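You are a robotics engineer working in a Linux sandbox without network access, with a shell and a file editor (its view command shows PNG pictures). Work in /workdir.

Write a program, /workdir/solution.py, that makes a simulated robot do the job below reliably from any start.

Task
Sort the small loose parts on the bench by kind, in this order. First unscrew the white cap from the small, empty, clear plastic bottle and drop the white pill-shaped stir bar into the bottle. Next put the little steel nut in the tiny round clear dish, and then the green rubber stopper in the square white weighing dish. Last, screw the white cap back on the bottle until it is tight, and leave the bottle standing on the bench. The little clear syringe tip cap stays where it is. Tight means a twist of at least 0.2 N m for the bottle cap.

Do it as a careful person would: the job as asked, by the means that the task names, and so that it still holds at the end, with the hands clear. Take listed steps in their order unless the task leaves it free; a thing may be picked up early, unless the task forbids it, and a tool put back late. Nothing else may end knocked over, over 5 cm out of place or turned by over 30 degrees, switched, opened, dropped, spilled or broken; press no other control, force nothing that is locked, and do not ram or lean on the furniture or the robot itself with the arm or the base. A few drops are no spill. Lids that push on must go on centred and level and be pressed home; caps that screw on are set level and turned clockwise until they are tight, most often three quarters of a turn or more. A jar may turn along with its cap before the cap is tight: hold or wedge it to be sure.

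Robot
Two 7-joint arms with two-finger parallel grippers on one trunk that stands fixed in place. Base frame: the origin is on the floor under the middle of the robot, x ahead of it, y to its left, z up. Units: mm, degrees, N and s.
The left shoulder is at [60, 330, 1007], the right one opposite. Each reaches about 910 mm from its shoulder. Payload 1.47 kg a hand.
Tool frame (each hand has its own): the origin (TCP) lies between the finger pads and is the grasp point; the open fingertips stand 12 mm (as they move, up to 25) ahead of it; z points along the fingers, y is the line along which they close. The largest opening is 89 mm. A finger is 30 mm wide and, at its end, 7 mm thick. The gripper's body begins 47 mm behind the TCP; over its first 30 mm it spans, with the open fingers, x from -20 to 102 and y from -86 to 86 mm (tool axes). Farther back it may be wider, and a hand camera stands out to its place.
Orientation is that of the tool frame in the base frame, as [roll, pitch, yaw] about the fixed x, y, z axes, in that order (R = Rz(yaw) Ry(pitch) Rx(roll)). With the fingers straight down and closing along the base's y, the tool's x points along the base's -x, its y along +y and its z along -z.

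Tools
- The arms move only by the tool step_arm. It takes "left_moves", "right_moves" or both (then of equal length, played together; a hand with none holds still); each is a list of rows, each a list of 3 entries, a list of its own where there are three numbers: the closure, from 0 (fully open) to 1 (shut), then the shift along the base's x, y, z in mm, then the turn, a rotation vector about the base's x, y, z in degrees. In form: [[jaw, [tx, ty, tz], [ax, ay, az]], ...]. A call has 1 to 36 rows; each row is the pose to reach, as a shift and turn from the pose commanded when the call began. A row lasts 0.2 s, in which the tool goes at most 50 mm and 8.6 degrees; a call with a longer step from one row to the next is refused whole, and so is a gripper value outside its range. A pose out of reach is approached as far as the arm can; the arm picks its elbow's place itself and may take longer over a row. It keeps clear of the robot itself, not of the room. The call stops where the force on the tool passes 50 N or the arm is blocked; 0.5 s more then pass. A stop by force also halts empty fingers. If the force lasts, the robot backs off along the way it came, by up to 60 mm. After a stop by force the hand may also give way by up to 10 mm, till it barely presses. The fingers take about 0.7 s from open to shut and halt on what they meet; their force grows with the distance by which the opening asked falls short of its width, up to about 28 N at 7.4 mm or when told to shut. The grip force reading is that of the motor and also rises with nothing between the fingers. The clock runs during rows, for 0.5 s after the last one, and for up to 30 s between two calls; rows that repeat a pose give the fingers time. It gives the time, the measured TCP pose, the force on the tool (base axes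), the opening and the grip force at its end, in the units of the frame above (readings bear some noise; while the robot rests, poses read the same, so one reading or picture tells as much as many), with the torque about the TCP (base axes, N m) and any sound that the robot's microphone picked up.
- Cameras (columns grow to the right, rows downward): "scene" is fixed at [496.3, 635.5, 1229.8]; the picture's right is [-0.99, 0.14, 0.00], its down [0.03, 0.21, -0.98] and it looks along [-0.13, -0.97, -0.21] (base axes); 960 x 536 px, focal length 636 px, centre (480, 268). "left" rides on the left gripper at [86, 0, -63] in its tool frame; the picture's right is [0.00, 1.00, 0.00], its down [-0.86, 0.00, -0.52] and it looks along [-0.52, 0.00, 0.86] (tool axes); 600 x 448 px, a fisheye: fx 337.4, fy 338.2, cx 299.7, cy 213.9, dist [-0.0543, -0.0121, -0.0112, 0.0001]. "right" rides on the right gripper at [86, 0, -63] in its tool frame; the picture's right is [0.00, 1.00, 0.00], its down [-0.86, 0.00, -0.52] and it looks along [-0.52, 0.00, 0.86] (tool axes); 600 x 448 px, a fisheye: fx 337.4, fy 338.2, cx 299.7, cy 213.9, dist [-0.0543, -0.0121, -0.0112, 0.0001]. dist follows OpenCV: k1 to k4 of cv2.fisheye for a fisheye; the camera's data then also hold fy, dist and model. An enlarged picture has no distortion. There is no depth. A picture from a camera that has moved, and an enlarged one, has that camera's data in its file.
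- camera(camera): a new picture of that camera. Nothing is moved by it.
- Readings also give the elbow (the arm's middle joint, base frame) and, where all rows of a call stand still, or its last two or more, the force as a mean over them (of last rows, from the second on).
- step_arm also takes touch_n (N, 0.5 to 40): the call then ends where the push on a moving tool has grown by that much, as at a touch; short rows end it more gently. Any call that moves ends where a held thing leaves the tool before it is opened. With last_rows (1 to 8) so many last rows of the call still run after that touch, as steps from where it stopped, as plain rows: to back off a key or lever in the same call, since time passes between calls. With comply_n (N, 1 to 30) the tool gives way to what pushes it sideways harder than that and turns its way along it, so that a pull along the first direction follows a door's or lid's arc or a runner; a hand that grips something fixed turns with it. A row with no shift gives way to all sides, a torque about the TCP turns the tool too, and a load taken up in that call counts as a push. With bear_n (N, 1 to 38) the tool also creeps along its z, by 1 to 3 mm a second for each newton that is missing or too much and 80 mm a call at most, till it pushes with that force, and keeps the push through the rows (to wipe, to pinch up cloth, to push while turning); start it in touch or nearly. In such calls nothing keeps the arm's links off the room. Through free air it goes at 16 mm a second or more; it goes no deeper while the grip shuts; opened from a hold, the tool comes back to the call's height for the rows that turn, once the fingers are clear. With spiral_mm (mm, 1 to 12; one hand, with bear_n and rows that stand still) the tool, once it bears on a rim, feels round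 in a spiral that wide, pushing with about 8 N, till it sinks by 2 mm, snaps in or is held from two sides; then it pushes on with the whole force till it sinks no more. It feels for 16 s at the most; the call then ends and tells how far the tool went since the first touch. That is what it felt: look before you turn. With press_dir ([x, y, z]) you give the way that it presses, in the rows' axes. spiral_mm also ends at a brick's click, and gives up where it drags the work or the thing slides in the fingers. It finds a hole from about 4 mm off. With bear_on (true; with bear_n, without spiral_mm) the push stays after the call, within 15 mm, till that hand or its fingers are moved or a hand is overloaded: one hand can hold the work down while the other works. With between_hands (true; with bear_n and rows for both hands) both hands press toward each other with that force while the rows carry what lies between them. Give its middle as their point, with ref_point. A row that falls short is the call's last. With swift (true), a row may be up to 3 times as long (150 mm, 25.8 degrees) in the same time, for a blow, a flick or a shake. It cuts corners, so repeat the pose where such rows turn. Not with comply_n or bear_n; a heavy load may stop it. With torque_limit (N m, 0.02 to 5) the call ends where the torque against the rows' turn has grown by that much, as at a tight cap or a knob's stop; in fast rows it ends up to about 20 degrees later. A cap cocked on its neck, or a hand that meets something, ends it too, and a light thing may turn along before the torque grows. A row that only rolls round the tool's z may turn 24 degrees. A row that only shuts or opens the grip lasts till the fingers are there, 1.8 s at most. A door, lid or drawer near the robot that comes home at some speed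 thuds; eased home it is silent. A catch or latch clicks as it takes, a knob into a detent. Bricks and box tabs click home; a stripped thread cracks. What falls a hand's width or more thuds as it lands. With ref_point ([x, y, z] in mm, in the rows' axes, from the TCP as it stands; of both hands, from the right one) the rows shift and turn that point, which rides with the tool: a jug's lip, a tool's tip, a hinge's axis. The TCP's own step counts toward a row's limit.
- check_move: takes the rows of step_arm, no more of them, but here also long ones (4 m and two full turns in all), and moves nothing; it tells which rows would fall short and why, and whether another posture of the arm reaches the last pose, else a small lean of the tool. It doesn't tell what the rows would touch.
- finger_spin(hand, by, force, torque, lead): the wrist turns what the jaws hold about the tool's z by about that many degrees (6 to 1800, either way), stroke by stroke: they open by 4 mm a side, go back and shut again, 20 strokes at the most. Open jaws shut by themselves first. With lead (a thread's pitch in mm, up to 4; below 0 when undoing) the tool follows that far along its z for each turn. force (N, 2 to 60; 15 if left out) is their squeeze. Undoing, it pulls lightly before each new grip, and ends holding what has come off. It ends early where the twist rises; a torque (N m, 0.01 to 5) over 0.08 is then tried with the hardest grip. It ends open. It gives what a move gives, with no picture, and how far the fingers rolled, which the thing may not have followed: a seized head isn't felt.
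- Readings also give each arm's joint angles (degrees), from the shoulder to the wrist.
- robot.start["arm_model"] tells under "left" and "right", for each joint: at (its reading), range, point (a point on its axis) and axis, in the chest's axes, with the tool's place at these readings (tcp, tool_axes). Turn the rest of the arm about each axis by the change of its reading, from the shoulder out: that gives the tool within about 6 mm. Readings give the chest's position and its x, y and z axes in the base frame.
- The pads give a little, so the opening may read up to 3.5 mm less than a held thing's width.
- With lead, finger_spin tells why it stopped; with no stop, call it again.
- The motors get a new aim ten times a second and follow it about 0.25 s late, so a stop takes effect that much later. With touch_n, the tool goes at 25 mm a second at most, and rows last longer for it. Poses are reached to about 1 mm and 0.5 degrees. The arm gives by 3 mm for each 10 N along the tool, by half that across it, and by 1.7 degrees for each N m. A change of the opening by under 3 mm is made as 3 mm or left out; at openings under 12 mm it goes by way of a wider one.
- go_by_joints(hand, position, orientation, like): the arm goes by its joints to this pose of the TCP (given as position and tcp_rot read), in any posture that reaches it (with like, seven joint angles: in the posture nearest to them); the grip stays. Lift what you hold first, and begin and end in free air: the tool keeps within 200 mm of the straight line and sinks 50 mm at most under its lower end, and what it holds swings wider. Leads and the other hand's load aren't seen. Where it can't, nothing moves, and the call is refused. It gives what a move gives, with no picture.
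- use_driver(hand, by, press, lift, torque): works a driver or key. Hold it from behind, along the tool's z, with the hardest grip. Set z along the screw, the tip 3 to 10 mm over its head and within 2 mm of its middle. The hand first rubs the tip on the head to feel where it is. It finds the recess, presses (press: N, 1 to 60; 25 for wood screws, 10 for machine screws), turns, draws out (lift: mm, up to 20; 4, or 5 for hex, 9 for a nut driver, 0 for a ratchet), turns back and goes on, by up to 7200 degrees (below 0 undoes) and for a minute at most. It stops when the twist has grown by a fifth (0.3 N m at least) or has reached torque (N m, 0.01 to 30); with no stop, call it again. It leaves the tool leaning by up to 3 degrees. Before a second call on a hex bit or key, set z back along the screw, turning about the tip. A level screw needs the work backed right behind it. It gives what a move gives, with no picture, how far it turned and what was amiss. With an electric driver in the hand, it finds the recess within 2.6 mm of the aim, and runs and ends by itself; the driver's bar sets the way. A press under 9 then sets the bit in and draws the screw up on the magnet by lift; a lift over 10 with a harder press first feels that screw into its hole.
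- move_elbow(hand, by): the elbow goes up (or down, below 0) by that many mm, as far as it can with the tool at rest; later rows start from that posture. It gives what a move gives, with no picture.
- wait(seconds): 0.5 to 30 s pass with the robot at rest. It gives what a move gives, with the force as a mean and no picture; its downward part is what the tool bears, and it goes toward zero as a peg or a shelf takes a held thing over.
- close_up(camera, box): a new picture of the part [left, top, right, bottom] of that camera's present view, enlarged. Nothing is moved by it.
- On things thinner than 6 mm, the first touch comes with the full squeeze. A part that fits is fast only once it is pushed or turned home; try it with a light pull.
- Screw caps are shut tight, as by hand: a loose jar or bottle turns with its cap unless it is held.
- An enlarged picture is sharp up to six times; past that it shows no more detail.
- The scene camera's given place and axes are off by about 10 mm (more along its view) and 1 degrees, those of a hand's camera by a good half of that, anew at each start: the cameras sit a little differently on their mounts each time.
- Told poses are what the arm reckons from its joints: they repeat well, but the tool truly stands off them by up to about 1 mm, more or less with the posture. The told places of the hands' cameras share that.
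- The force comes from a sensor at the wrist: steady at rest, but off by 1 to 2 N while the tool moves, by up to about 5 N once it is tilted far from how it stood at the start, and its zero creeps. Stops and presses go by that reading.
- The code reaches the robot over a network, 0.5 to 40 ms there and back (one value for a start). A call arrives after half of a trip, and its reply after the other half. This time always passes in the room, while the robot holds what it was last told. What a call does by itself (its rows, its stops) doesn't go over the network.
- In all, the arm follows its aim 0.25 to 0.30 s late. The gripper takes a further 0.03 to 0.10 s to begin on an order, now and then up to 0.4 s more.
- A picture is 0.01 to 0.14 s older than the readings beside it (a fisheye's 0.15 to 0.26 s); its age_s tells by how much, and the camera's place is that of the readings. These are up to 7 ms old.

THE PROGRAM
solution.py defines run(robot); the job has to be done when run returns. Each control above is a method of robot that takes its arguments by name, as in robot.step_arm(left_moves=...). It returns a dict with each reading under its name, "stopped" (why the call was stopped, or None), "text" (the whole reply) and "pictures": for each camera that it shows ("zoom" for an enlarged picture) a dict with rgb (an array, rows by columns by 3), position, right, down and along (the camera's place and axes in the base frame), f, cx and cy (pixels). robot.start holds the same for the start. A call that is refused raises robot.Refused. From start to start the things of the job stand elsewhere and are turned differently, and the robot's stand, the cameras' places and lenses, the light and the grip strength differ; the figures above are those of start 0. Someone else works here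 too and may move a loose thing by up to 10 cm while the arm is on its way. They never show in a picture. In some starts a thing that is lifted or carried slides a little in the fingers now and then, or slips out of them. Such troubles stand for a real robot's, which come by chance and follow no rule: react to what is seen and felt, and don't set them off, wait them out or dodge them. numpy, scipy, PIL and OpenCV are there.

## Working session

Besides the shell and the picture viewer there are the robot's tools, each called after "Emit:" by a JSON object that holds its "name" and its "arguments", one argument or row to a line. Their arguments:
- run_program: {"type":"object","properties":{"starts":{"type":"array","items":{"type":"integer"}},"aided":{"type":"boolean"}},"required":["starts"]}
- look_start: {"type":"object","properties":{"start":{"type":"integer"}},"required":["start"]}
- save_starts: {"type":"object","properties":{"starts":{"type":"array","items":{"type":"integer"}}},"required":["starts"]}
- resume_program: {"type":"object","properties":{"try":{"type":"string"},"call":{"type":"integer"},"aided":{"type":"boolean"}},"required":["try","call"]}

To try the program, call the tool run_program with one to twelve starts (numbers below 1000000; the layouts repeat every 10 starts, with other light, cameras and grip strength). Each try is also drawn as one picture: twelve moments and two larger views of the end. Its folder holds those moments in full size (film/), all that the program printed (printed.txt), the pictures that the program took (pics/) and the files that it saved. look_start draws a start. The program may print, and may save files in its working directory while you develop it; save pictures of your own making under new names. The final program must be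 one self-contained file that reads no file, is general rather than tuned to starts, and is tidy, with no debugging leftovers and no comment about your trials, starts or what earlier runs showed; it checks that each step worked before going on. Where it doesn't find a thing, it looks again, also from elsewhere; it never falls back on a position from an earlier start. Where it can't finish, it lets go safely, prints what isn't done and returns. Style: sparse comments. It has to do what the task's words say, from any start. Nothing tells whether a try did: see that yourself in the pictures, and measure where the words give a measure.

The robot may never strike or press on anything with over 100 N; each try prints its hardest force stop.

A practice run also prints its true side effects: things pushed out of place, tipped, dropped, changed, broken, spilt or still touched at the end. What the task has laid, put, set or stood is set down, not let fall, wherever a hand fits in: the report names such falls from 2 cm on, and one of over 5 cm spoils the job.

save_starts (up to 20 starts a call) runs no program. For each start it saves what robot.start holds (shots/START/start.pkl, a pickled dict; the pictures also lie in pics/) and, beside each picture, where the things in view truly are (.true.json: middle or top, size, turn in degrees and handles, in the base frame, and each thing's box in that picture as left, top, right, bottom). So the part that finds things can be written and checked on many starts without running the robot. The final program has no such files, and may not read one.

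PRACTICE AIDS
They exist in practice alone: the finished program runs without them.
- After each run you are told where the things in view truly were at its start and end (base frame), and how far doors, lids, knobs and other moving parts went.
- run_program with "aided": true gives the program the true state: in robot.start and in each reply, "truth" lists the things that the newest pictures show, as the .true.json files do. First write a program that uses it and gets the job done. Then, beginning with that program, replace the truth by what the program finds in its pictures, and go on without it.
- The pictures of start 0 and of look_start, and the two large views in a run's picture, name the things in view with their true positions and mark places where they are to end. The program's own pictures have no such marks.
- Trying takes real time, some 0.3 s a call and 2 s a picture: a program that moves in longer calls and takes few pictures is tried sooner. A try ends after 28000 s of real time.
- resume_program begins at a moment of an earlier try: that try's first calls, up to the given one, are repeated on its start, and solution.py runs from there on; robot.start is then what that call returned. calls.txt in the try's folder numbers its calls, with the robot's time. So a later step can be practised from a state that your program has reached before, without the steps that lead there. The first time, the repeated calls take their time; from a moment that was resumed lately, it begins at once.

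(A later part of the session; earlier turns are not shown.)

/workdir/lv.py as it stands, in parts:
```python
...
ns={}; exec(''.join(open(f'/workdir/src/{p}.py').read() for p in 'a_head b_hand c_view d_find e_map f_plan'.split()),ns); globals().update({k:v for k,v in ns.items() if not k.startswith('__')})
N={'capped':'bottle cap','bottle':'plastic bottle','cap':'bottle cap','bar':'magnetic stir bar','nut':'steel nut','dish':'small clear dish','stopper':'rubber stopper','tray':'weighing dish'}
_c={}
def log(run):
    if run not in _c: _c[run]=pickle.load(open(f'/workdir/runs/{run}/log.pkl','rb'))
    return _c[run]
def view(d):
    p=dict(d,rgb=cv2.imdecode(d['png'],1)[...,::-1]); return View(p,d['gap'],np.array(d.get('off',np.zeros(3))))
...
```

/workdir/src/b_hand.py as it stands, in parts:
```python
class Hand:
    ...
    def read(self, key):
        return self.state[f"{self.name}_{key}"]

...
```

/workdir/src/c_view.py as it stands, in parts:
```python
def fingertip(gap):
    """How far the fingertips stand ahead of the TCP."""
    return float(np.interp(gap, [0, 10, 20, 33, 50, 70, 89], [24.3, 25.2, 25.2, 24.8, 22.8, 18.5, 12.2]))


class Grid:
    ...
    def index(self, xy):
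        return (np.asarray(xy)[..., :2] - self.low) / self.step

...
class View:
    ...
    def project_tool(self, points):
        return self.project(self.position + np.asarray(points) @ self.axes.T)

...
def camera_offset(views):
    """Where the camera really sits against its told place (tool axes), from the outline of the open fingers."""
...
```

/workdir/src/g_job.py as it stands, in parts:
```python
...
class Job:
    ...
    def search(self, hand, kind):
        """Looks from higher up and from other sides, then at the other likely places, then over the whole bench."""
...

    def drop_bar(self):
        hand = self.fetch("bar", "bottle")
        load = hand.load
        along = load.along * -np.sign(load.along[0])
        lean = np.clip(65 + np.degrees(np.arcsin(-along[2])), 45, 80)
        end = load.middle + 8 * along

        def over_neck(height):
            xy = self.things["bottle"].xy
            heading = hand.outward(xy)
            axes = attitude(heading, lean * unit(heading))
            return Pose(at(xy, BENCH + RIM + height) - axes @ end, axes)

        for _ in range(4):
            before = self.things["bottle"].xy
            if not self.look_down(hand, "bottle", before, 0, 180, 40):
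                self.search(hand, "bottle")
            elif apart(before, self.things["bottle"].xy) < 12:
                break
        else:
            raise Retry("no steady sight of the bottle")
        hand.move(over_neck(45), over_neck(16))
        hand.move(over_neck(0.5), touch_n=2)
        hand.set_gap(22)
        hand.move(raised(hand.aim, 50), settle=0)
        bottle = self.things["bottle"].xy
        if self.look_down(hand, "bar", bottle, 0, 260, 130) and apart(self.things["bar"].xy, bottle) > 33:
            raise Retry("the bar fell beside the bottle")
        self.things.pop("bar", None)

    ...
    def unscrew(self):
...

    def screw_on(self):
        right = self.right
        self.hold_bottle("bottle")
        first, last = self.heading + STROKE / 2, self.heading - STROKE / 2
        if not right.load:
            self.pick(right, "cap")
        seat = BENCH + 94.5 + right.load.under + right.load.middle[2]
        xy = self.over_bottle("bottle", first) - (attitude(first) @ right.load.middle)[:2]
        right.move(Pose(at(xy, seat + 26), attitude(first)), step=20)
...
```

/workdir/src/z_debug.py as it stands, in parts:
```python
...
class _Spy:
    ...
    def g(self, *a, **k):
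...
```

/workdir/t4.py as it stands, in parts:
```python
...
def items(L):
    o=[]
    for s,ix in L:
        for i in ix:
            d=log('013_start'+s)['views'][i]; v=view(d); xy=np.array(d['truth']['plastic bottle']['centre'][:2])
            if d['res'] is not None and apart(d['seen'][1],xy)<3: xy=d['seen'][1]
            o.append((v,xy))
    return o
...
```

```bash
cd /workdir; cat > dg.py <<'E'
# digest of traces: dg.py NNN
import sys,glob,re,ast,numpy as np
for r in sorted(sum([glob.glob(f'runs/{a}*') for a in sys.argv[1:]],[])):
    L=open(r+'/trace.txt').read().split('\n'); out=[]; hand={}; last={}; ctx=''; call=''; low={}
    for l in L:
        m=re.match(r'    (\d+) t([\d.]+) \w\w (\w) (\[.*?\]) az\S+ ln\S+ g([\d.]+) F(\[.*?\])',l)
        if m:
            hand[m[3]]=(np.array(ast.literal_eval(m[4])),float(m[5])); call=m[1]
            F=np.linalg.norm(ast.literal_eval(m[6]))
            if F>9: out.append(f'   {call} {ctx} force {m[6]}')
            if 'heard' in l and 'drop_bar' not in ctx0: out.append(f'   {call} {ctx} {l[l.index("heard"):][:30]}')
        elif l.startswith('        ~'):
            m=re.match(r'\s+~ (.*?) (\[.*?\]) yaw (\S+) tilt (\S+)',l); p=np.array(ast.literal_eval(m[2]))
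            if all(np.linalg.norm(p-h[0])>45 for h in hand.values()) and not (m[1]=='magnetic stir bar' and ctx0 in('drop_bar()','screw_on()','unscrew()') and p[2]>906) and not (m[1] in ('plastic bottle','bottle cap') and p[2]>950 and ctx.startswith('over_b')): out.append(f'   {call} {ctx} MOVED {l.strip()}')
        elif l.startswith('  #'):
            m=re.search(r'err \[(.*?)\]',l); e=np.linalg.norm([float(x) for x in m[1].split()]) if m else 0
            if ('NONE' in l and 'bar) half 130' not in l) or e>4.5: out.append(l[:110])
            m=re.search(r',(\w+)\) half (\d+).*score (\S+)',l)
            if m: low[m[1]]=min(low.get(m[1],9),float(m[3]))
        elif l.startswith('!!!') or re.match(r'\w*(Error|Failed|Refused)',l): out.append(f'   {call} {l[:120]}')
        elif l and not l.startswith((' ','real')):
            ctx=l
            if l.startswith(('unscrew','drop_bar','put','screw_on')): ctx0=l
        if l.startswith('survey') and not hand.get('x'): ctx0=l
    print('==',r[5:],'calls',call,' '.join(f'{k}{v:.2f}'.replace('0.','.') for k,v in low.items())); 
    n=int(sys.argv[0] and 14)
    print('\n'.join(out[:n]+([f'   ... {len(out)-n} more'] if len(out)>n else []))) if out else 0
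E
sed -i "s/ctx=''; call=''/ctx=ctx0=''; call=''/" dg.py; python3 dg.py 014
```

```text
== 014_start101 calls 158 capped.40 bar.55 bottle.35 nut.58 dish.37 stopper.68 tray.54 cap.60
   69 pick(l,bar) MOVED ~ plastic bottle [590.0, -174.0, 954.0] yaw -66.0 tilt 0
== 014_start102 calls 159 capped.43 bar.57 bottle.34 nut.39 dish.51 stopper.69 tray.56 cap.46
== 014_start103 calls 158 capped.51 bar.52 bottle.33 nut.60 dish.50 stopper.66 tray.53 cap.51
== 014_start104 calls 157 capped.30 bar.53 bottle.35 nut.53 dish.43 stopper.68 tray.66 cap.56
  #6 sight(l,capped) half 40 -> moved 5.3 score 0.30 [ 554.6 -159. ] upright turn 0 err [6.6 3. ]
   18 hold_bottle(capped) MOVED ~ bottle cap [551.0, -156.0, 1002.0] yaw -64.0 tilt 0
  #8 sight(l,bar) half 110 -> moved 10.6 score 0.60 [729.3  61.4] upright turn 100 err [7.3 5.4]
  #9 sight(l,bar) half 30 -> moved 5.1 score 0.53 [728.7  56.3] upright turn 100 err [6.7 0.3]
  #10 sight(l,bottle) half 40 -> moved 4.6 score 0.44 [ 552.8 -152.7] upright turn 0 err [1.8 4.3]
  #12 sight(l,nut) half 110 -> moved 4.9 score 0.66 [536.9  58.4] upright turn 0 err [4.9 4.4]
  #13 sight(l,nut) half 30 -> moved 3.0 score 0.56 [537.6  55.5] upright turn 0 err [5.6 1.5]
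  #14 sight(l,dish) half 110 -> moved 7.0 score 0.60 [604.7  69.5] upright turn 0 err [5.7 5.5]
  #15 sight(l,dish) half 30 -> moved 2.1 score 0.43 [604.4  67.4] upright turn 0 err [5.4 3.4]
  #16 sight(l,nut) half 45 -> moved 5.1 score 0.53 [609.   69.6] upright turn 0 err [5.  3.6]
  #22 sight(l,bottle) half 40 -> moved 2.3 score 0.42 [ 555.1 -152.7] upright turn 0 err [4.1 4.3]
== 014_start105 calls 159 capped.46 bar.48 bottle.34 nut.59 dish.55 stopper.70 tray.55 cap.51
== 014_start106 calls 130 capped.49 bar.44
   65 !!! the fingers missed the bar
   77 pick(r,bar) MOVED ~ magnetic stir bar [698.0, 97.0, 904.0] yaw 110.0 tilt 30
   77 !!! the fingers missed the bar
   78 recover() MOVED ~ magnetic stir bar [719.0, 101.0, 904.0] yaw 110.0 tilt 66
   91 !!! the fingers missed the bar
   103 !!! the fingers missed the bar
   115 !!! the fingers missed the bar
   127 !!! the fingers missed the bar
== 014_start107 calls 156 capped.49 bar.52 bottle.35 nut.55 dish.52 stopper.69 tray.64 cap.55
== 014_start108 calls 209 capped.44 bar.51 bottle.62 nut.58 dish.54
  #15 sight(l,dish) half 30 -> NONE
  #17 sight(l,dish) half 30 -> NONE
  #19 sight(l,dish) half 30 -> NONE
  #21 sight(l,dish) half 30 -> NONE
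  #23 sight(l,dish) half 30 -> NONE
   102 !!! no steady sight of the dish
  #25 sight(l,dish) half 30 -> NONE
  #27 sight(l,dish) half 30 -> NONE
  #29 sight(l,dish) half 30 -> NONE
  #31 sight(l,dish) half 30 -> NONE
  #33 sight(l,dish) half 30 -> NONE
   123 !!! no steady sight of the dish
  #35 sight(l,dish) half 30 -> NONE
  #37 sight(l,dish) half 30 -> NONE
   ... 22 more
== 014_start109 calls 148 capped.50 bar.40 bottle.57 nut.63
   86 set_down(l,dish) heard: thud']
   86 set_down(l,dish) MOVED ~ steel nut [494.0, 179.0, 906.0] yaw 144.0 tilt 82
   86 !!! the nut slipped out
   87 recover() MOVED ~ steel nut [486.0, 170.0, 905.0] yaw -141.0 tilt 90
  #14 sight(l,nut) half 110 -> NONE
  #15 sight(l,nut) half 190 -> NONE
  #16 sight(l,nut) half 190 -> NONE
  #17 sight(l,nut) half 190 -> NONE
  #18 sight(l,nut) half 60 -> NONE
  #25 sight(l,nut) half 60 -> NONE
  #26 sight(l,nut) half 60 -> NONE
  #43 sight(l,nut) half 60 -> NONE
  #44 sight(l,nut) half 60 -> NONE
  #45 sight(r,nut) half 60 -> NONE
   ... 1 more
```

```bash
cd /workdir; sed -n '/^drop_bar/,/^    79 /p' runs/014_start106/trace.txt | cut -c1-150; echo; sed -n '/^put(nut/,/^    88 /p' runs/014_start109/trace.txt | cut -c1-200; grep -h -o 'front.*' runs/01[34]_*/trace.txt; python3 lv.py a 4 480 014_106:8,9,10,11 014_108:14,15 014_109:14,15 014_104:0,1,2,9
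```

```text
drop_bar()
pick(r,bar)
    56 t117.7 st l [379.8, 399.9, 1149.9] az-90 ln0 g88.7 F[0.0, -0.1, 0.2] Tz-0.01   
    57 t123.2 st r [641.5, 72.3, 1083.0] az-70 ln22 g24.1 F[0.4, 0.0, 0.4] Tz0.01   
  #8 sight(r,bar) half 110 -> moved 3.2 score 0.64 [652.4  79.1] upright turn 110 err [3.4 1.1]
    59 t125.4 st r [652.5, 65.9, 978.1] az-70 ln10 g24.1 F[0.4, 0.0, 0.2] Tz0.01   
  #9 sight(r,bar) half 30 -> moved 2.8 score 0.46 [649.7  78.2] upright turn 110 err [0.7 0.2]
    61 t126.7 st r [649.8, 65.2, 960.2] az-70 ln10 g24.1 F[0.2, 0.0, 0.4] Tz0.0   
    62 t127.6 st r [650.0, 65.7, 938.3] az-70 ln10 g24.1 F[-0.2, 0.0, 0.3] Tz-0.01   
    63 t129.0 st r [649.6, 65.5, 928.4] az-70 ln10 g24.1 F[0.0, 0.1, 1.1] Tz0.0 {'touch_n': 2} stopped in row 1 (right hand): the force on the tool ch
    64 t129.8 st r [649.7, 65.5, 928.5] az-70 ln10 g24.1 F[0.0, 0.0, 0.6] Tz0.0   
    65 t131.3 st r [650.1, 65.6, 930.9] az-70 ln10 g0.0 F[0.1, 0.0, 3.1] Tz0.0   
        ~ magnetic stir bar [653.0, 80.0, 904.0] yaw 110.0 tilt 37
!!! the fingers missed the bar
recover()
    66 t132.3 st l [379.9, 399.6, 1149.8] az-90 ln0 g88.7 F[-0.4, 0.4, 0.1] Tz0.0   
    67 t133.5 st r [650.0, 65.3, 928.9] az-70 ln10 g20.1 F[0.8, 0.2, 0.2] Tz0.01   
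        ~ magnetic stir bar [643.0, 77.0, 904.0] yaw 110.0 tilt 114
    68 t135.6 st r [645.1, 62.2, 1083.2] az-70 ln22 g20.1 F[0.3, 0.0, 0.5] Tz0.01   
drop_bar()
pick(r,bar)
    69 t136.6 st r [641.9, 72.8, 1082.6] az-70 ln22 g24.1 F[0.1, 0.3, 0.0] Tz0.0   
  #10 sight(r,bar) half 110 -> moved 4.2 score 0.68 [645.5  77.9] upright turn 110 err [2.5 0.9]
    71 t139.0 st r [646.0, 65.3, 978.8] az-70 ln10 g24.1 F[0.9, -0.4, 0.3] Tz0.03   
  #11 sight(r,bar) half 30 -> moved 2.6 score 0.44 [643.4  79.4] upright turn 110 err [0.4 2.4]
    73 t140.4 st r [643.9, 66.8, 957.8] az-70 ln8 g24.1 F[0.2, -0.3, -0.3] Tz0.01   
    74 t141.4 st r [644.3, 67.0, 937.4] az-70 ln8 g24.1 F[0.3, -0.4, 0.0] Tz0.0   
    75 t142.7 st r [644.2, 67.1, 927.9] az-70 ln8 g24.1 F[0.0, -0.3, 1.0] Tz0.01 {'touch_n': 2} stopped in row 1 (right hand): the force on the tool c
    76 t143.5 st r [644.3, 67.1, 927.9] az-70 ln8 g24.1 F[0.1, -0.2, 0.5] Tz0.0   
    77 t144.9 st r [644.3, 67.2, 928.6] az-70 ln8 g0.0 F[0.0, -0.1, 0.0] Tz0.01   
        ~ magnetic stir bar [698.0, 97.0, 904.0] yaw 110.0 tilt 30
!!! the fingers missed the bar
recover()
    78 t145.9 st l [379.9, 399.6, 1149.7] az-90 ln0 g88.7 F[0.1, -0.3, -0.1] Tz0.0   
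        ~ magnetic stir bar [719.0, 101.0, 904.0] yaw 110.0 tilt 66
    79 t147.1 st r [644.4, 67.2, 928.7] az-70 ln8 g20.1 F[-0.1, -0.2, 0.0] Tz0.01   
drop_bar()
pick(r,bar)
    81 t150.8 st r [636.5, 74.0, 1083.5] az-70 ln20 g24.1 F[0.4, -0.1, 0.5] Tz0.01   
  #12 sight(r,bar) half 110 -> moved 81.3 score 0.44 [721.1 103.5] upright turn 110 err [2.1 2.5]
    83 t152.8 st r [708.5, 95.1, 1079.9] az-70 ln38 g24.1 F[0.7, 0.4, 0.4] Tz0.0   
  #13 sight(r,bar) half 110 -> moved 2.1 score 0.50 [721.8 101.5] upright turn 110 err [2.8 0.5]
    85 t154.9 st r [713.2, 82.3, 982.2] az-70 ln28 g24.1 F[0.3, 0.3, 0.2] Tz-0.01   
  #14 sight(r,bar) half 30 -> moved 3.9 score 0.48 [721.2  97.6] upright turn 110 err [ 2.2 -3.4]
    87 t157.1 st r [713.9, 79.4, 962.9] az-70 ln26 g24.1 F[0.0, 0.1, 0.2] Tz-0.01   
    88 t158.1 st r [713.6, 79.4, 942.8] az-70 ln26 g24.1 F[0.2, 0.0, 0.4] Tz0.01   
    89 t159.5 st r [713.9, 79.6, 931.6] az-70 ln26 g24.1 F[0.1, -0.1, 0.4] Tz0.01 {'touch_n': 2} stopped in row 1 (right hand): the force on the tool 
    90 t161.1 st r [714.0, 79.7, 931.6] az-70 ln26 g24.1 F[0.3, 0.0, 0.0] Tz0.02   
    91 t162.3 st r [714.0, 79.7, 931.6] az-70 ln26 g0.0 F[0.3, 0.0, -0.1] Tz0.02   
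!!! the fingers missed the bar
recover()
    92 t163.2 st l [379.9, 399.6, 1149.7] az-90 ln0 g88.7 F[-0.1, 0.1, -0.5] Tz0.0   
    93 t164.4 st r [714.0, 79.7, 931.6] az-70 ln26 g20.1 F[0.3, 0.0, 0.0] Tz0.02   
    94 t166.6 st r [710.2, 77.7, 1078.5] az-70 ln38 g20.1 F[0.4, 0.0, 0.5] Tz0.02   
drop_bar()
pick(r,bar)
    95 t167.6 st r [707.4, 89.1, 1078.4] az-70 ln38 g24.1 F[0.4, 0.1, 0.4] Tz0.01   
  #15 sight(r,bar) half 110 -> moved 4.5 score 0.53 [721.4 102.2] upright turn 110 err [2.4 1.2]
    97 t169.7 st r [712.0, 83.3, 981.6] az-70 ln28 g24.1 F[0.1, 0.3, 0.3] Tz-0.01   
  #16 sight(r,bar) half 30 -> moved 3.4 score 0.49 [720.8  98.9] upright turn 110 err [ 1.8 -2.1]
    99 t171.2 st r [711.3, 80.0, 960.7] az-70 ln28 g24.1 F[0.4, 0.1, -0.2] Tz0.01   
    100 t172.2 st r [711.5, 80.2, 941.3] az-70 ln28 g24.1 F[0.6, -0.1, 0.3] Tz0.03   
    101 t173.5 st r [711.2, 80.0, 931.8] az-70 ln28 g24.1 F[0.1, -0.2, 1.1] Tz0.03 {'touch_n': 2} stopped in row 1 (right hand): the force on the tool
    102 t174.3 st r [711.1, 79.8, 932.3] az-70 ln28 g24.1 F[0.5, 0.1, 0.4] Tz0.02   
    103 t175.5 st r [711.1, 79.8, 932.3] az-70 ln28 g0.0 F[0.5, 0.1, 0.4] Tz0.02   
!!! the fingers missed the bar
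recover()
    104 t176.4 st l [379.9, 399.6, 1149.7] az-90 ln0 g88.7 F[-0.2, -0.3, -0.4] Tz0.01   
    105 t177.6 st r [711.3, 79.9, 932.4] az-70 ln28 g20.1 F[0.6, 0.0, 0.3] Tz0.03   
    106 t179.7 st r [709.1, 79.1, 1080.3] az-70 ln36 g20.1 F[-0.1, 0.3, 0.7] Tz-0.03   
drop_bar()
pick(r,bar)
    107 t180.7 st r [708.1, 90.0, 1080.2] az-70 ln38 g24.1 F[0.1, 0.4, 0.6] Tz-0.02   
  #17 sight(r,bar) half 110 -> moved 3.5 score 0.50 [721.  102.3] upright turn 110 err [2.  1.3]
    109 t182.9 st r [711.5, 84.2, 982.7] az-70 ln28 g24.1 F[0.2, 0.2, 0.6] Tz-0.01   
  #18 sight(r,bar) half 30 -> moved 3.9 score 0.48 [721.3  98.4] upright turn 110 err [ 2.3 -2.6]
    111 t184.3 st r [712.0, 80.4, 961.7] az-70 ln28 g24.1 F[0.4, 0.2, 0.1] Tz0.0   
    112 t185.3 st r [712.0, 80.4, 942.4] az-70 ln28 g24.1 F[0.1, 0.4, 0.4] Tz-0.02   
    113 t186.7 st r [712.6, 80.5, 931.7] az-70 ln28 g24.1 F[0.0, 0.2, 1.2] Tz-0.01 {'touch_n': 2} stopped in row 1 (right hand): the force on the tool
    114 t187.4 st r [712.6, 80.4, 931.7] az-70 ln28 g24.1 F[0.2, 0.4, 0.8] Tz-0.01   
    115 t188.6 st r [712.6, 80.7, 933.2] az-70 ln28 g0.0 F[0.2, 0.2, 0.5] Tz0.01   
!!! the fingers missed the bar
recover()
    116 t189.6 st l [379.9, 399.6, 1149.7] az-90 ln0 g88.7 F[0.3, -0.2, -0.2] Tz0.0   
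    117 t190.8 st r [711.9, 79.5, 932.6] az-70 ln28 g20.1 F[0.3, 0.4, 0.3] Tz0.0   
    118 t192.8 st r [708.6, 78.4, 1079.9] az-70 ln38 g20.1 F[0.4, -0.1, 0.5] Tz0.03   
drop_bar()
pick(r,bar)
    119 t193.9 st r [707.9, 89.3, 1079.5] az-70 ln38 g24.1 F[0.3, 0.0, 0.6] Tz0.02   
  #19 sight(r,bar) half 110 -> moved 2.5 score 0.44 [722.  100.8] upright turn 110 err [ 3.  -0.2]
    121 t196.1 st r [713.2, 81.5, 982.8] az-70 ln28 g24.1 F[0.4, 0.1, 0.4] Tz0.01   
  #20 sight(r,bar) half 30 -> moved 2.2 score 0.49 [721.4  98.7] upright turn 110 err [ 2.4 -2.3]
    123 t197.4 st r [712.4, 79.7, 963.3] az-70 ln28 g24.1 F[0.6, -0.2, 0.4] Tz0.04   
    124 t198.4 st r [712.1, 79.6, 942.5] az-70 ln28 g24.1 F[0.3, 0.0, 0.3] Tz0.01   
    125 t199.8 st r [712.1, 79.6, 932.0] az-70 ln28 g24.1 F[0.0, 0.3, 0.9] Tz-0.02 {'touch_n': 2} stopped in row 1 (right hand): the force on the tool
    126 t200.6 st r [712.1, 79.6, 932.0] az-70 ln28 g24.1 F[0.0, 0.3, 0.5] Tz-0.01   
    127 t201.8 st r [712.1, 79.5, 932.4] az-70 ln28 g0.0 F[0.5, 0.5, 0.0] Tz-0.01   
!!! the fingers missed the bar
recover()
    128 t202.7 st l [379.9, 399.6, 1149.7] az-90 ln0 g88.7 F[0.1, -0.6, -0.3] Tz-0.01   
    129 t204.1 st r [712.1, 79.5, 932.4] az-70 ln28 g20.1 F[0.5, 0.4, 0.0] Tz-0.01   
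    130 t206.1 st r [709.2, 78.0, 1079.1] az-70 ln36 g20.1 F[0.4, 0.3, 0.0] Tz0.0   
Traceback (most recent call last):
  File "solution.py", line 1083, in run
    try: _run(_Spy(robot))
         ~~~~^^^^^^^^^^^^^
  File "solution.py", line 1022, in run
    Job(robot).run()
    ~~~~~~~~~~~~~~^^
  File "solution.py", line 1015, in run
    self.attempt(self.drop_bar)
    ~~~~~~~~~~~~^^^^^^^^^^^^^^^
  File "solution.py", line 820, in attempt
    raise Failed("too many tries")
<run_path>.Failed: too many tries

real 403

put(nut,dish)
pick(l,nut)
    74 t139.1 st r [329.8, -500.1, 1179.7] az90 ln1 g22.0 F[-0.3, -0.2, 0.1] Tz0.0   
    75 t143.6 st l [433.2, 434.1, 1116.1] az38 ln0 g25.6 F[-0.5, 0.1, -0.1] Tz-0.01   
    76 t147.2 st l [480.8, 464.1, 1085.9] az150 ln0 g25.6 F[-0.1, 0.0, 0.5] Tz-0.02   
  #12 sight(l,nut) half 110 -> moved 3.3 score 0.66 [478.1 465.2] upright turn 0 err [-0.9  1.2]
    78 t149.0 st l [477.2, 464.7, 976.0] az150 ln0 g25.6 F[-0.2, 0.0, 0.4] Tz-0.02   
  #13 sight(l,nut) half 30 -> moved 1.1 score 0.63 [477.3 464.4] upright turn 0 err [-1.7  0.4]
    80 t149.9 st l [476.9, 464.2, 955.9] az150 ln0 g25.6 F[-0.3, 0.0, 0.3] Tz-0.01   
    81 t150.8 st l [476.6, 464.4, 936.1] az150 ln0 g25.6 F[-0.2, 0.0, 0.7] Tz-0.01   
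    82 t152.2 st l [476.6, 464.5, 925.0] az150 ln0 g25.6 F[-0.3, 0.0, 1.2] Tz-0.02 {'touch_n': 2} stopped in row 1 (left hand): the force on the tool changed by as much as was asked; the commanded pos
    83 t153.0 st l [476.6, 464.6, 926.0] az150 ln0 g25.6 F[0.0, 0.1, 0.3] Tz-0.02   
    84 t154.1 st l [476.6, 464.7, 926.0] az150 ln0 g12.0 F[-0.1, 0.1, 0.4] Tz-0.02   
set_down(l,dish)
    85 t158.5 st l [504.8, 294.1, 1085.2] az27 ln0 g10.8 F[-0.3, 0.3, 0.2] Tz-0.02   
        ~ steel nut [504.0, 294.0, 1060.0] yaw 148.0 tilt 0
    86 t160.5 st l [519.3, 210.0, 1084.6] az-34 ln0 g0.0 F[0.2, -0.1, 0.2] Tz-0.02  stopped in row 8 (left hand): the held thing left the tool; the commanded pose is now the measured one ['heard: thud
        ~ steel nut [494.0, 179.0, 906.0] yaw 144.0 tilt 82
!!! the nut slipped out
recover()
    87 t161.9 st l [519.4, 209.9, 1084.6] az-34 ln0 g20.0 F[-0.1, 0.2, 0.6] Tz-0.02   
        ~ steel nut [486.0, 170.0, 905.0] yaw -141.0 tilt 90
    88 t163.0 st r [329.8, -500.2, 1179.5] az90 ln0 g30.8 F[-0.1, -0.1, 0.2] Tz-0.01   
put(nut,dish)
pick(l,nut)
    89 t164.7 st l [519.4, 210.2, 1084.6] az-60 ln0 g26.0 F[-0.1, 0.0, 0.3] Tz-0.01   
  #14 sight(l,nut) half 110 -> NONE
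search(l,nut)
    91 t167.5 st l [469.4, 223.2, 1136.4] az-14 ln25 g26.0 F[0.0, -0.3, 0.5] Tz0.0   
  #15 sight(l,nut) half 190 -> NONE
    93 t172.1 st l [515.4, 159.2, 1085.1] az85 ln25 g26.0 F[-0.6, 0.1, 0.7] Tz-0.07   
  #16 sight(l,nut) half 190 -> NONE
    95 t176.4 st l [528.3, 209.6, 1084.9] az-18 ln4 g26.0 F[-0.1, 0.2, 0.4] Tz0.0   
    96 t180.2 st l [541.0, 256.7, 1085.1] az-114 ln25 g26.0 F[0.4, -0.7, 0.6] Tz-0.05   
  #17 sight(l,nut) half 190 -> NONE
    98 t184.8 st l [491.6, 195.5, 1084.0] az-17 ln25 g26.0 F[-0.3, -0.4, 0.4] Tz0.01   
  #18 sight(l,nut) half 60 -> NONE
survey()
    100 t188.1 st l [379.6, 400.8, 1150.4] az-90 ln0 g26.0 F[-0.2, 0.3, 0.5] Tz-0.02   
    101 t192.0 st l [519.8, 350.0, 1200.6] az-0 ln25 g26.0 F[-0.6, -0.1, 0.4] Tz0.0   
    101 t192.0 st r [519.8, -69.7, 1199.3] az0 ln25 g30.8 F[0.9, -0.2, 0.6] Tz0.01   
    104 t193.8 st l [555.1, 210.2, 1200.3] az-0 ln25 g26.0 F[-0.6, -0.5, 0.0] Tz0.01   
    104 t193.8 st r [554.6, -209.7, 1199.5] az0 ln25 g30.8 F[0.9, 0.0, 0.3] Tz0.0   
    107 t195.7 st l [520.3, 70.2, 1199.9] az-0 ln25 g26.0 F[-0.5, -0.4, 0.6] Tz0.0   
    107 t195.7 st r [519.5, -349.9, 1199.2] az0 ln25 g30.8 F[0.9, -0.1, 0.5] Tz0.02   
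  dish:0.60[538.  92.]/0.41 stopper:0.66[446.  26.]/0.00 tray:0.87[ 588. -201.]/0.43 bottle:0.57[ 436. -252.]/0.00 cap:1.00[ 458. -390.]/0.00 nut:0.30[487. 171.]/0.18 front 408.0 cam [-0.3 -2.8 -7.8] 
    110 t201.7 st r [329.5, -499.8, 1179.5] az90 ln0 g30.8 F[-0.3, -0.1, 0.1] Tz0.0   
    111 t203.5 st l [438.6, 188.0, 1084.8] az-21 ln25 g26.0 F[-0.2, -0.9, 0.5] Tz0.05   
  #25 sight(l,nut) half 60 -> NONE
    113 t204.9 st l [492.1, 195.7, 1084.9] az-18 ln25 g26.0 F[-0.1, -0.5, 0.3] Tz0.01   
  #26 sight(l,nut) half 60 -> NONE
survey()
    115 t208.3 st l [380.1, 400.6, 1150.0] az-90 ln0 g26.0 F[0.1, 0.0, 0.2] Tz-0.02   
    116 t212.2 st l [480.0, 440.5, 1110.5] az0 ln25 g26.0 F[-0.6, -0.6, 0.5] Tz0.02   
    116 t212.2 st r [480.0, 20.1, 1109.1] az0 ln25 g30.8 F[0.7, -0.3, 0.3] Tz0.01   
    119 t214.1 st l [479.7, 299.7, 1110.4] az0 ln25 g26.0 F[-0.4, -0.3, 0.3] Tz0.01   
    119 t214.1 st r [479.9, -120.1, 1109.4] az0 ln25 g30.8 F[0.9, 0.0, 0.4] Tz0.0   
    122 t216.1 st l [479.6, 160.2, 1109.8] az0 ln25 g26.0 F[-0.5, -0.5, 0.4] Tz0.02   
    122 t216.1 st r [479.7, -260.2, 1109.9] az0 ln25 g30.8 F[0.4, 0.0, 0.2] Tz0.0   
    125 t217.9 st l [479.8, 20.3, 1110.2] az0 ln25 g26.0 F[-0.2, -0.3, 0.5] Tz0.01   
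    125 t217.9 st r [480.0, -400.2, 1109.5] az0 ln25 g30.8 F[0.7, -0.1, 0.4] Tz0.01   
    128 t219.8 st l [620.1, 20.5, 1109.9] az0 ln25 g26.0 F[-0.2, -0.2, 0.5] Tz-0.02   
    128 t219.8 st r [619.8, -400.0, 1109.0] az0 ln25 g30.8 F[0.9, 0.0, 0.3] Tz0.01   
    131 t221.6 st l [619.6, 160.6, 1109.4] az0 ln25 g26.0 F[-0.4, -0.3, 0.2] Tz0.0   
    131 t221.6 st r [619.6, -259.9, 1109.2] az0 ln25 g30.8 F[0.8, 0.0, 0.4] Tz0.0   
    134 t223.4 st l [619.8, 300.8, 1109.7] az0 ln25 g26.0 F[-0.4, -0.7, 0.4] Tz0.02   
    134 t223.4 st r [619.7, -119.7, 1109.2] az0 ln25 g30.8 F[0.7, -0.1, 0.3] Tz0.0   
    137 t225.3 st l [619.7, 440.6, 1110.3] az0 ln25 g26.0 F[-0.5, -0.2, 0.6] Tz-0.01   
    137 t225.3 st r [619.4, 20.0, 1108.9] az0 ln25 g30.8 F[0.7, -0.2, 0.2] Tz0.01   
  dish:0.60[538.  92.]/0.41 stopper:0.66[446.  26.]/0.00 tray:0.87[ 588. -201.]/0.43 bottle:0.57[ 436. -252.]/0.00 cap:1.00[ 458. -390.]/0.00 nut:0.39[486. 169.]/0.33 front 408.0 cam [-0.3 -2.8 -7.8] 
    140 t236.2 st r [330.5, -499.4, 1179.9] az90 ln0 g30.8 F[-0.2, -0.2, 0.0] Tz0.0   
    141 t238.4 st l [438.0, 187.1, 1084.8] az-21 ln25 g26.0 F[-0.2, -0.6, 0.3] Tz0.02   
  #43 sight(l,nut) half 60 -> NONE
    143 t239.8 st l [493.6, 194.2, 1084.9] az-18 ln25 g26.0 F[-0.4, -0.2, 0.8] Tz0.01   
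  #44 sight(l,nut) half 60 -> NONE
    145 t243.1 st l [379.8, 400.7, 1149.8] az-90 ln0 g26.0 F[0.0, -0.3, 0.1] Tz0.0   
    146 t247.4 st r [719.4, -66.3, 1084.8] az22 ln25 g30.8 F[0.9, -0.1, 0.8] Tz0.03   
  #45 sight(r,nut) half 60 -> NONE
    148 t248.7 st r [734.7, -44.0, 1084.2] az23 ln25 g30.8 F[0.9, 0.2, 0.9] Tz0.01   
  #46 sight(r,nut) half 60 -> NONE
Traceback (most recent call last):
  File "solution.py", line 1083, in run
    try: _run(_Spy(robot))
         ~~~~^^^^^^^^^^^^^
  File "solution.py", line 1022, in run
    Job(robot).run()
    ~~~~~~~~~~~~~~^^
  File "solution.py", line 1016, in run
    self.attempt(self.put, "nut", "dish")
    ~~~~~~~~~~~~^^^^^^^^^^^^^^^^^^^^^^^^^
  File "solution.py", line 816, in attempt
    return step(*args)
  File "solution.py", line 1063, in g
    r = f(self, *a, **k)
  File "solution.py", line 853, in put
    hand = self.fetch(kind, target)
  File "solution.py", line 846, in fetch
    hand = self.carrier(kind, target)
  File "solution.py", line 836, in carrier
    self.pick(hand, kind)
    ~~~~~~~~~^^^^^^^^^^^^
  File "solution.py", line 1063, in g
    r = f(self, *a, **k)
  File "solution.py", line 761, in pick
    pose = self.approach(hand, kind, lambda azimuths: self.bench.grasp(hand, kind, azimuths), GRIPS[kind, self.things[kind].pose].opening)
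  File "solution.py", line 752, in approach
    self.search(hand, kind)
    ~~~~~~~~~~~^^^^^^^^^^^^
  File "solution.py", line 1063, in g
    r = f(self, *a, **k)
  File "solution.py", line 704, in search
    raise Failed(f"the {kind} is nowhere to be seen")
<run_path>.Failed: the nut is nowhere to be seen

real 472
front 404.0 cam [-2.3 -1.2  8.8] [-0.4 -0.4 10.5]
front 408.0 cam [ 3.8 -1.8 10.7] [-8.4  4.1  5.2]
front 460.0 cam [-1.5 -5.7  1.2] [-3.2  2.8  4.3]
front 460.0 cam [ 5.7  0.8 -7.6] [ 0.5  7.8 -4. ]
front 408.0 cam [ 3.8  0.1 -8. ] [4.6 2.1 0. ]
front 408.0 cam [ 1.2  1.5 -8.8] [-4.4 -2.2  0.4]
front 460.0 cam [ 8.7  0.  -9.6] [ 4.8  3.2 -2.5]
front 460.0 cam [-10.   -8.4  17.4] [2.1 3.5 3.3]
front 456.0 cam [-2.8 -3.1 -3.4] [ 2.6  1.8 -3.9]
front 460.0 cam [ 3.9 -3.9 -2.6] [-5.7 -0.1  4.9]
front 460.0 cam [9.3 4.5 1.5] [-3.  -6.6 10.6]
front 460.0 cam [  3.9  -1.6 -12.6] [ 4.7  1.5 -3.3]
front 408.0 cam [-0.3 -2.8 -7.8] [-1.4  1.   7.7]
front 408.0 cam [-0.3 -2.8 -7.8] [-1.4  1.   7.7]
front 408.0 cam [-0.3 -2.8 -7.8] [-1.4  1.   7.7]
```

View /workdir/v/a.png

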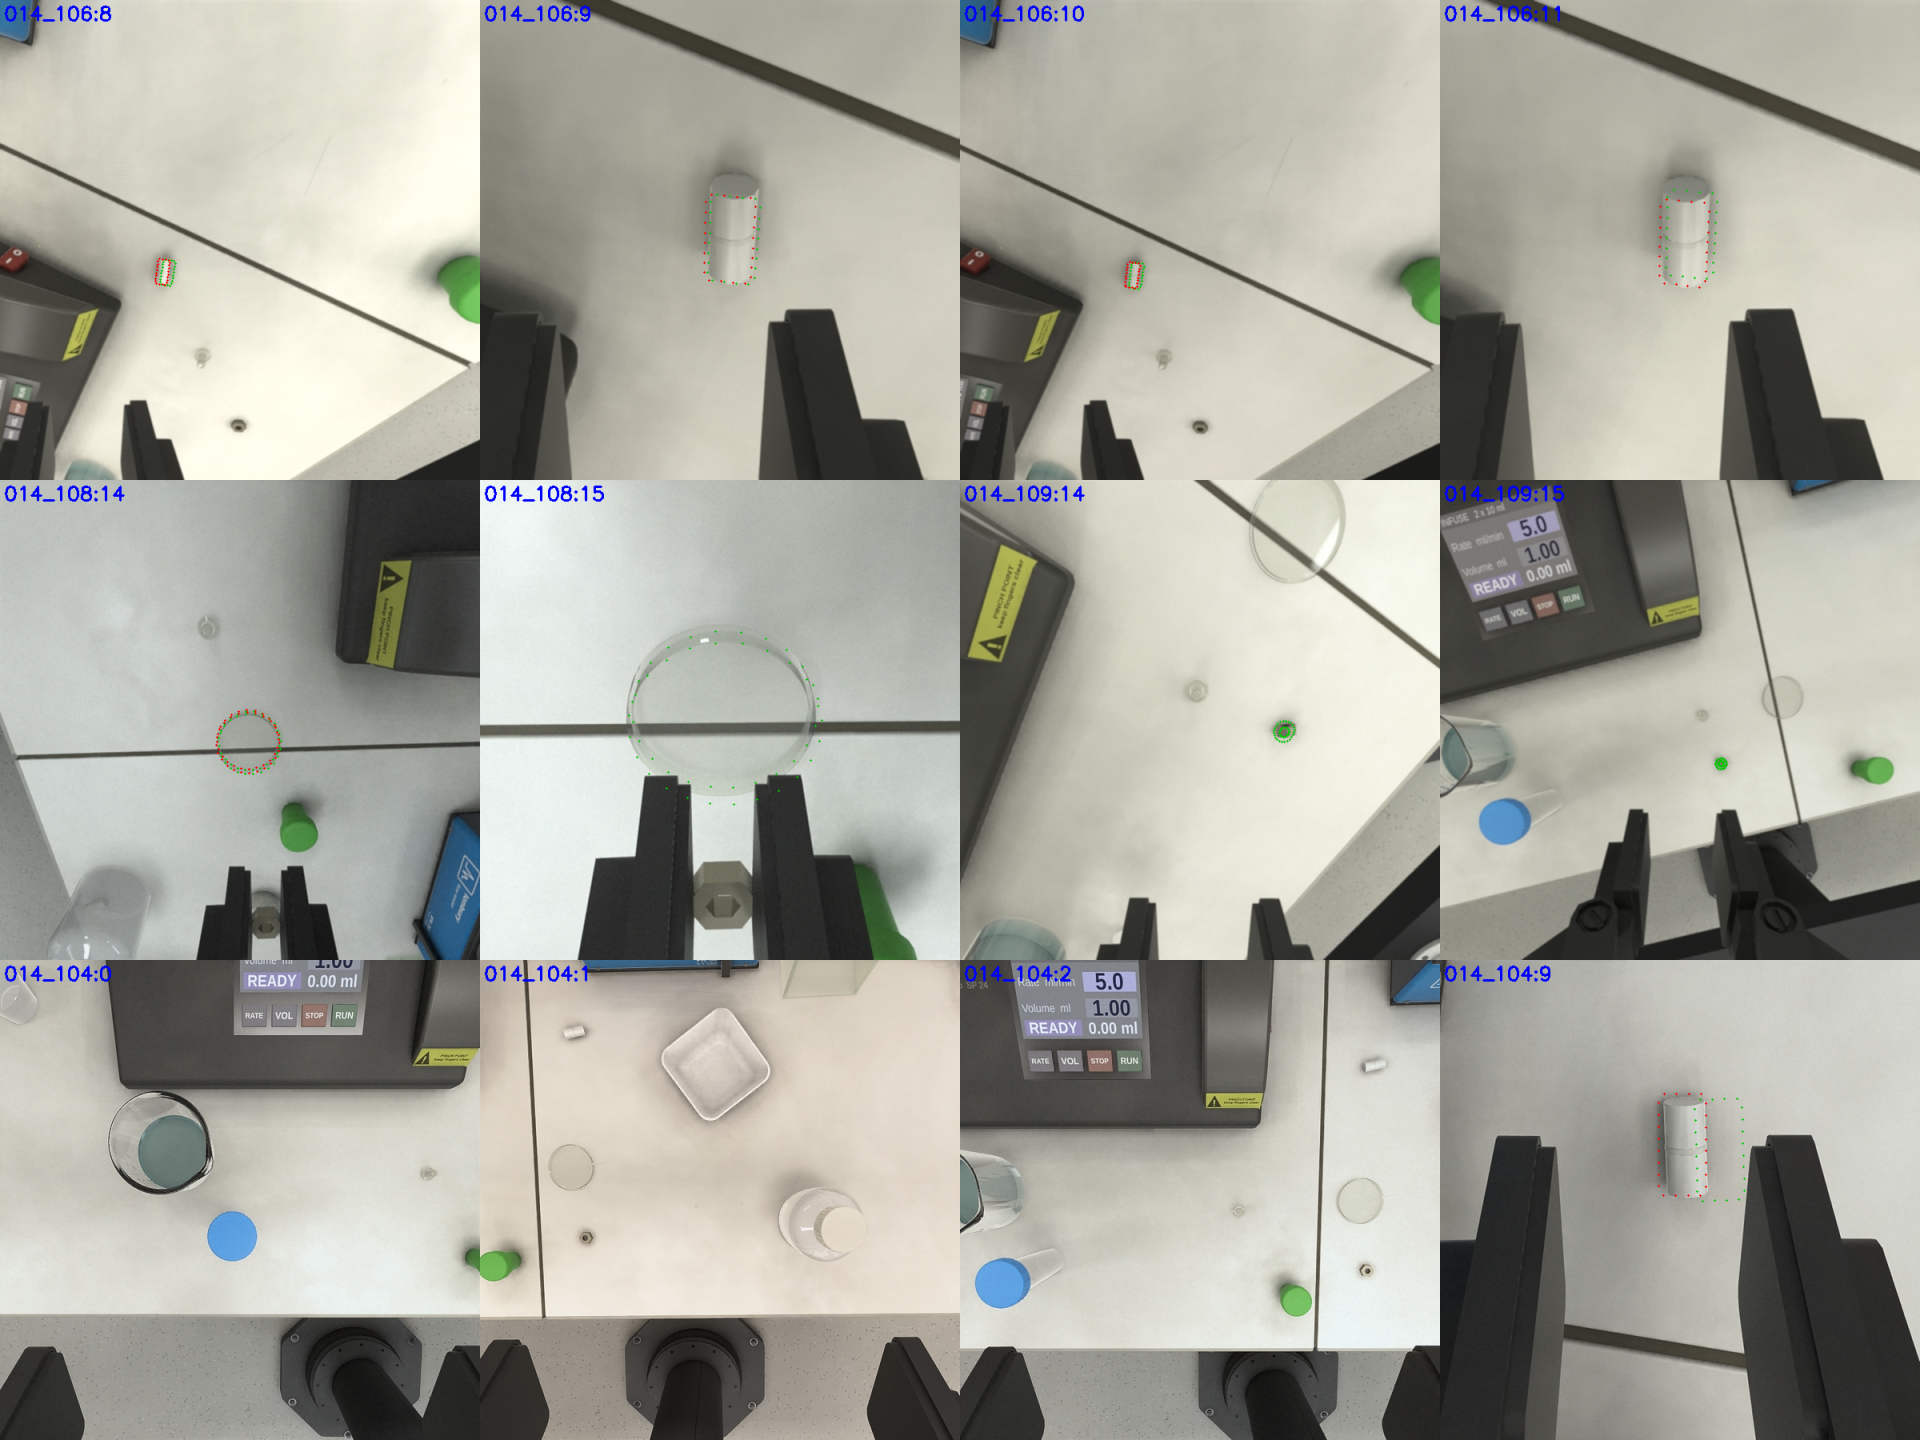

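```bash
cd /workdir; cat > t6.py <<'E'
from lv import *
ims=[]
for r,h in (('014_start104','left'),('014_start108','left'),('014_start107','right'),('014_start103','left')):
    V=[view(d) for d in log(r)['views'][:6] if d['h']==h]; o=camera_offset(V); print(r,o)
    b=np.max([v.rgb for v in V],axis=0).astype(np.uint8)[...,::-1].copy(); v=V[0]
    tip,inner=fingertip(v.gap),v.gap/2
    edges=[([15,inner+3,tip],[15,inner+6,tip]),([15,inner+7,tip-2],[15,inner+7,tip-9]),([11,inner,tip-1],[-10,inner,tip-1]),([-14,inner,tip-5],[-14,inner,tip-14])]
    P=np.concatenate([np.linspace(a,c,6)*[1,s,1] for a,c in edges for s in(-1,1)])
    b=cv2.resize(b,None,fx=3,fy=3)
    for off,col in((o,(0,0,255)),(0*o,(0,255,0))):
        for u in v.project_tool(P-off): cv2.circle(b,tuple(int(3*x+1) for x in u),2,col,-1)
    ims.append(b[-420:])
cv2.imwrite('v/a.png',np.vstack(ims))
E
python3 t6.py
```

```text
014_start104 [-9.9975 -8.4    17.448 ]
014_start108 [  3.8835  -1.6    -12.6   ]
014_start107 [-3.015 -6.6   10.638]
014_start103 [ 8.685  0.    -9.639]
```

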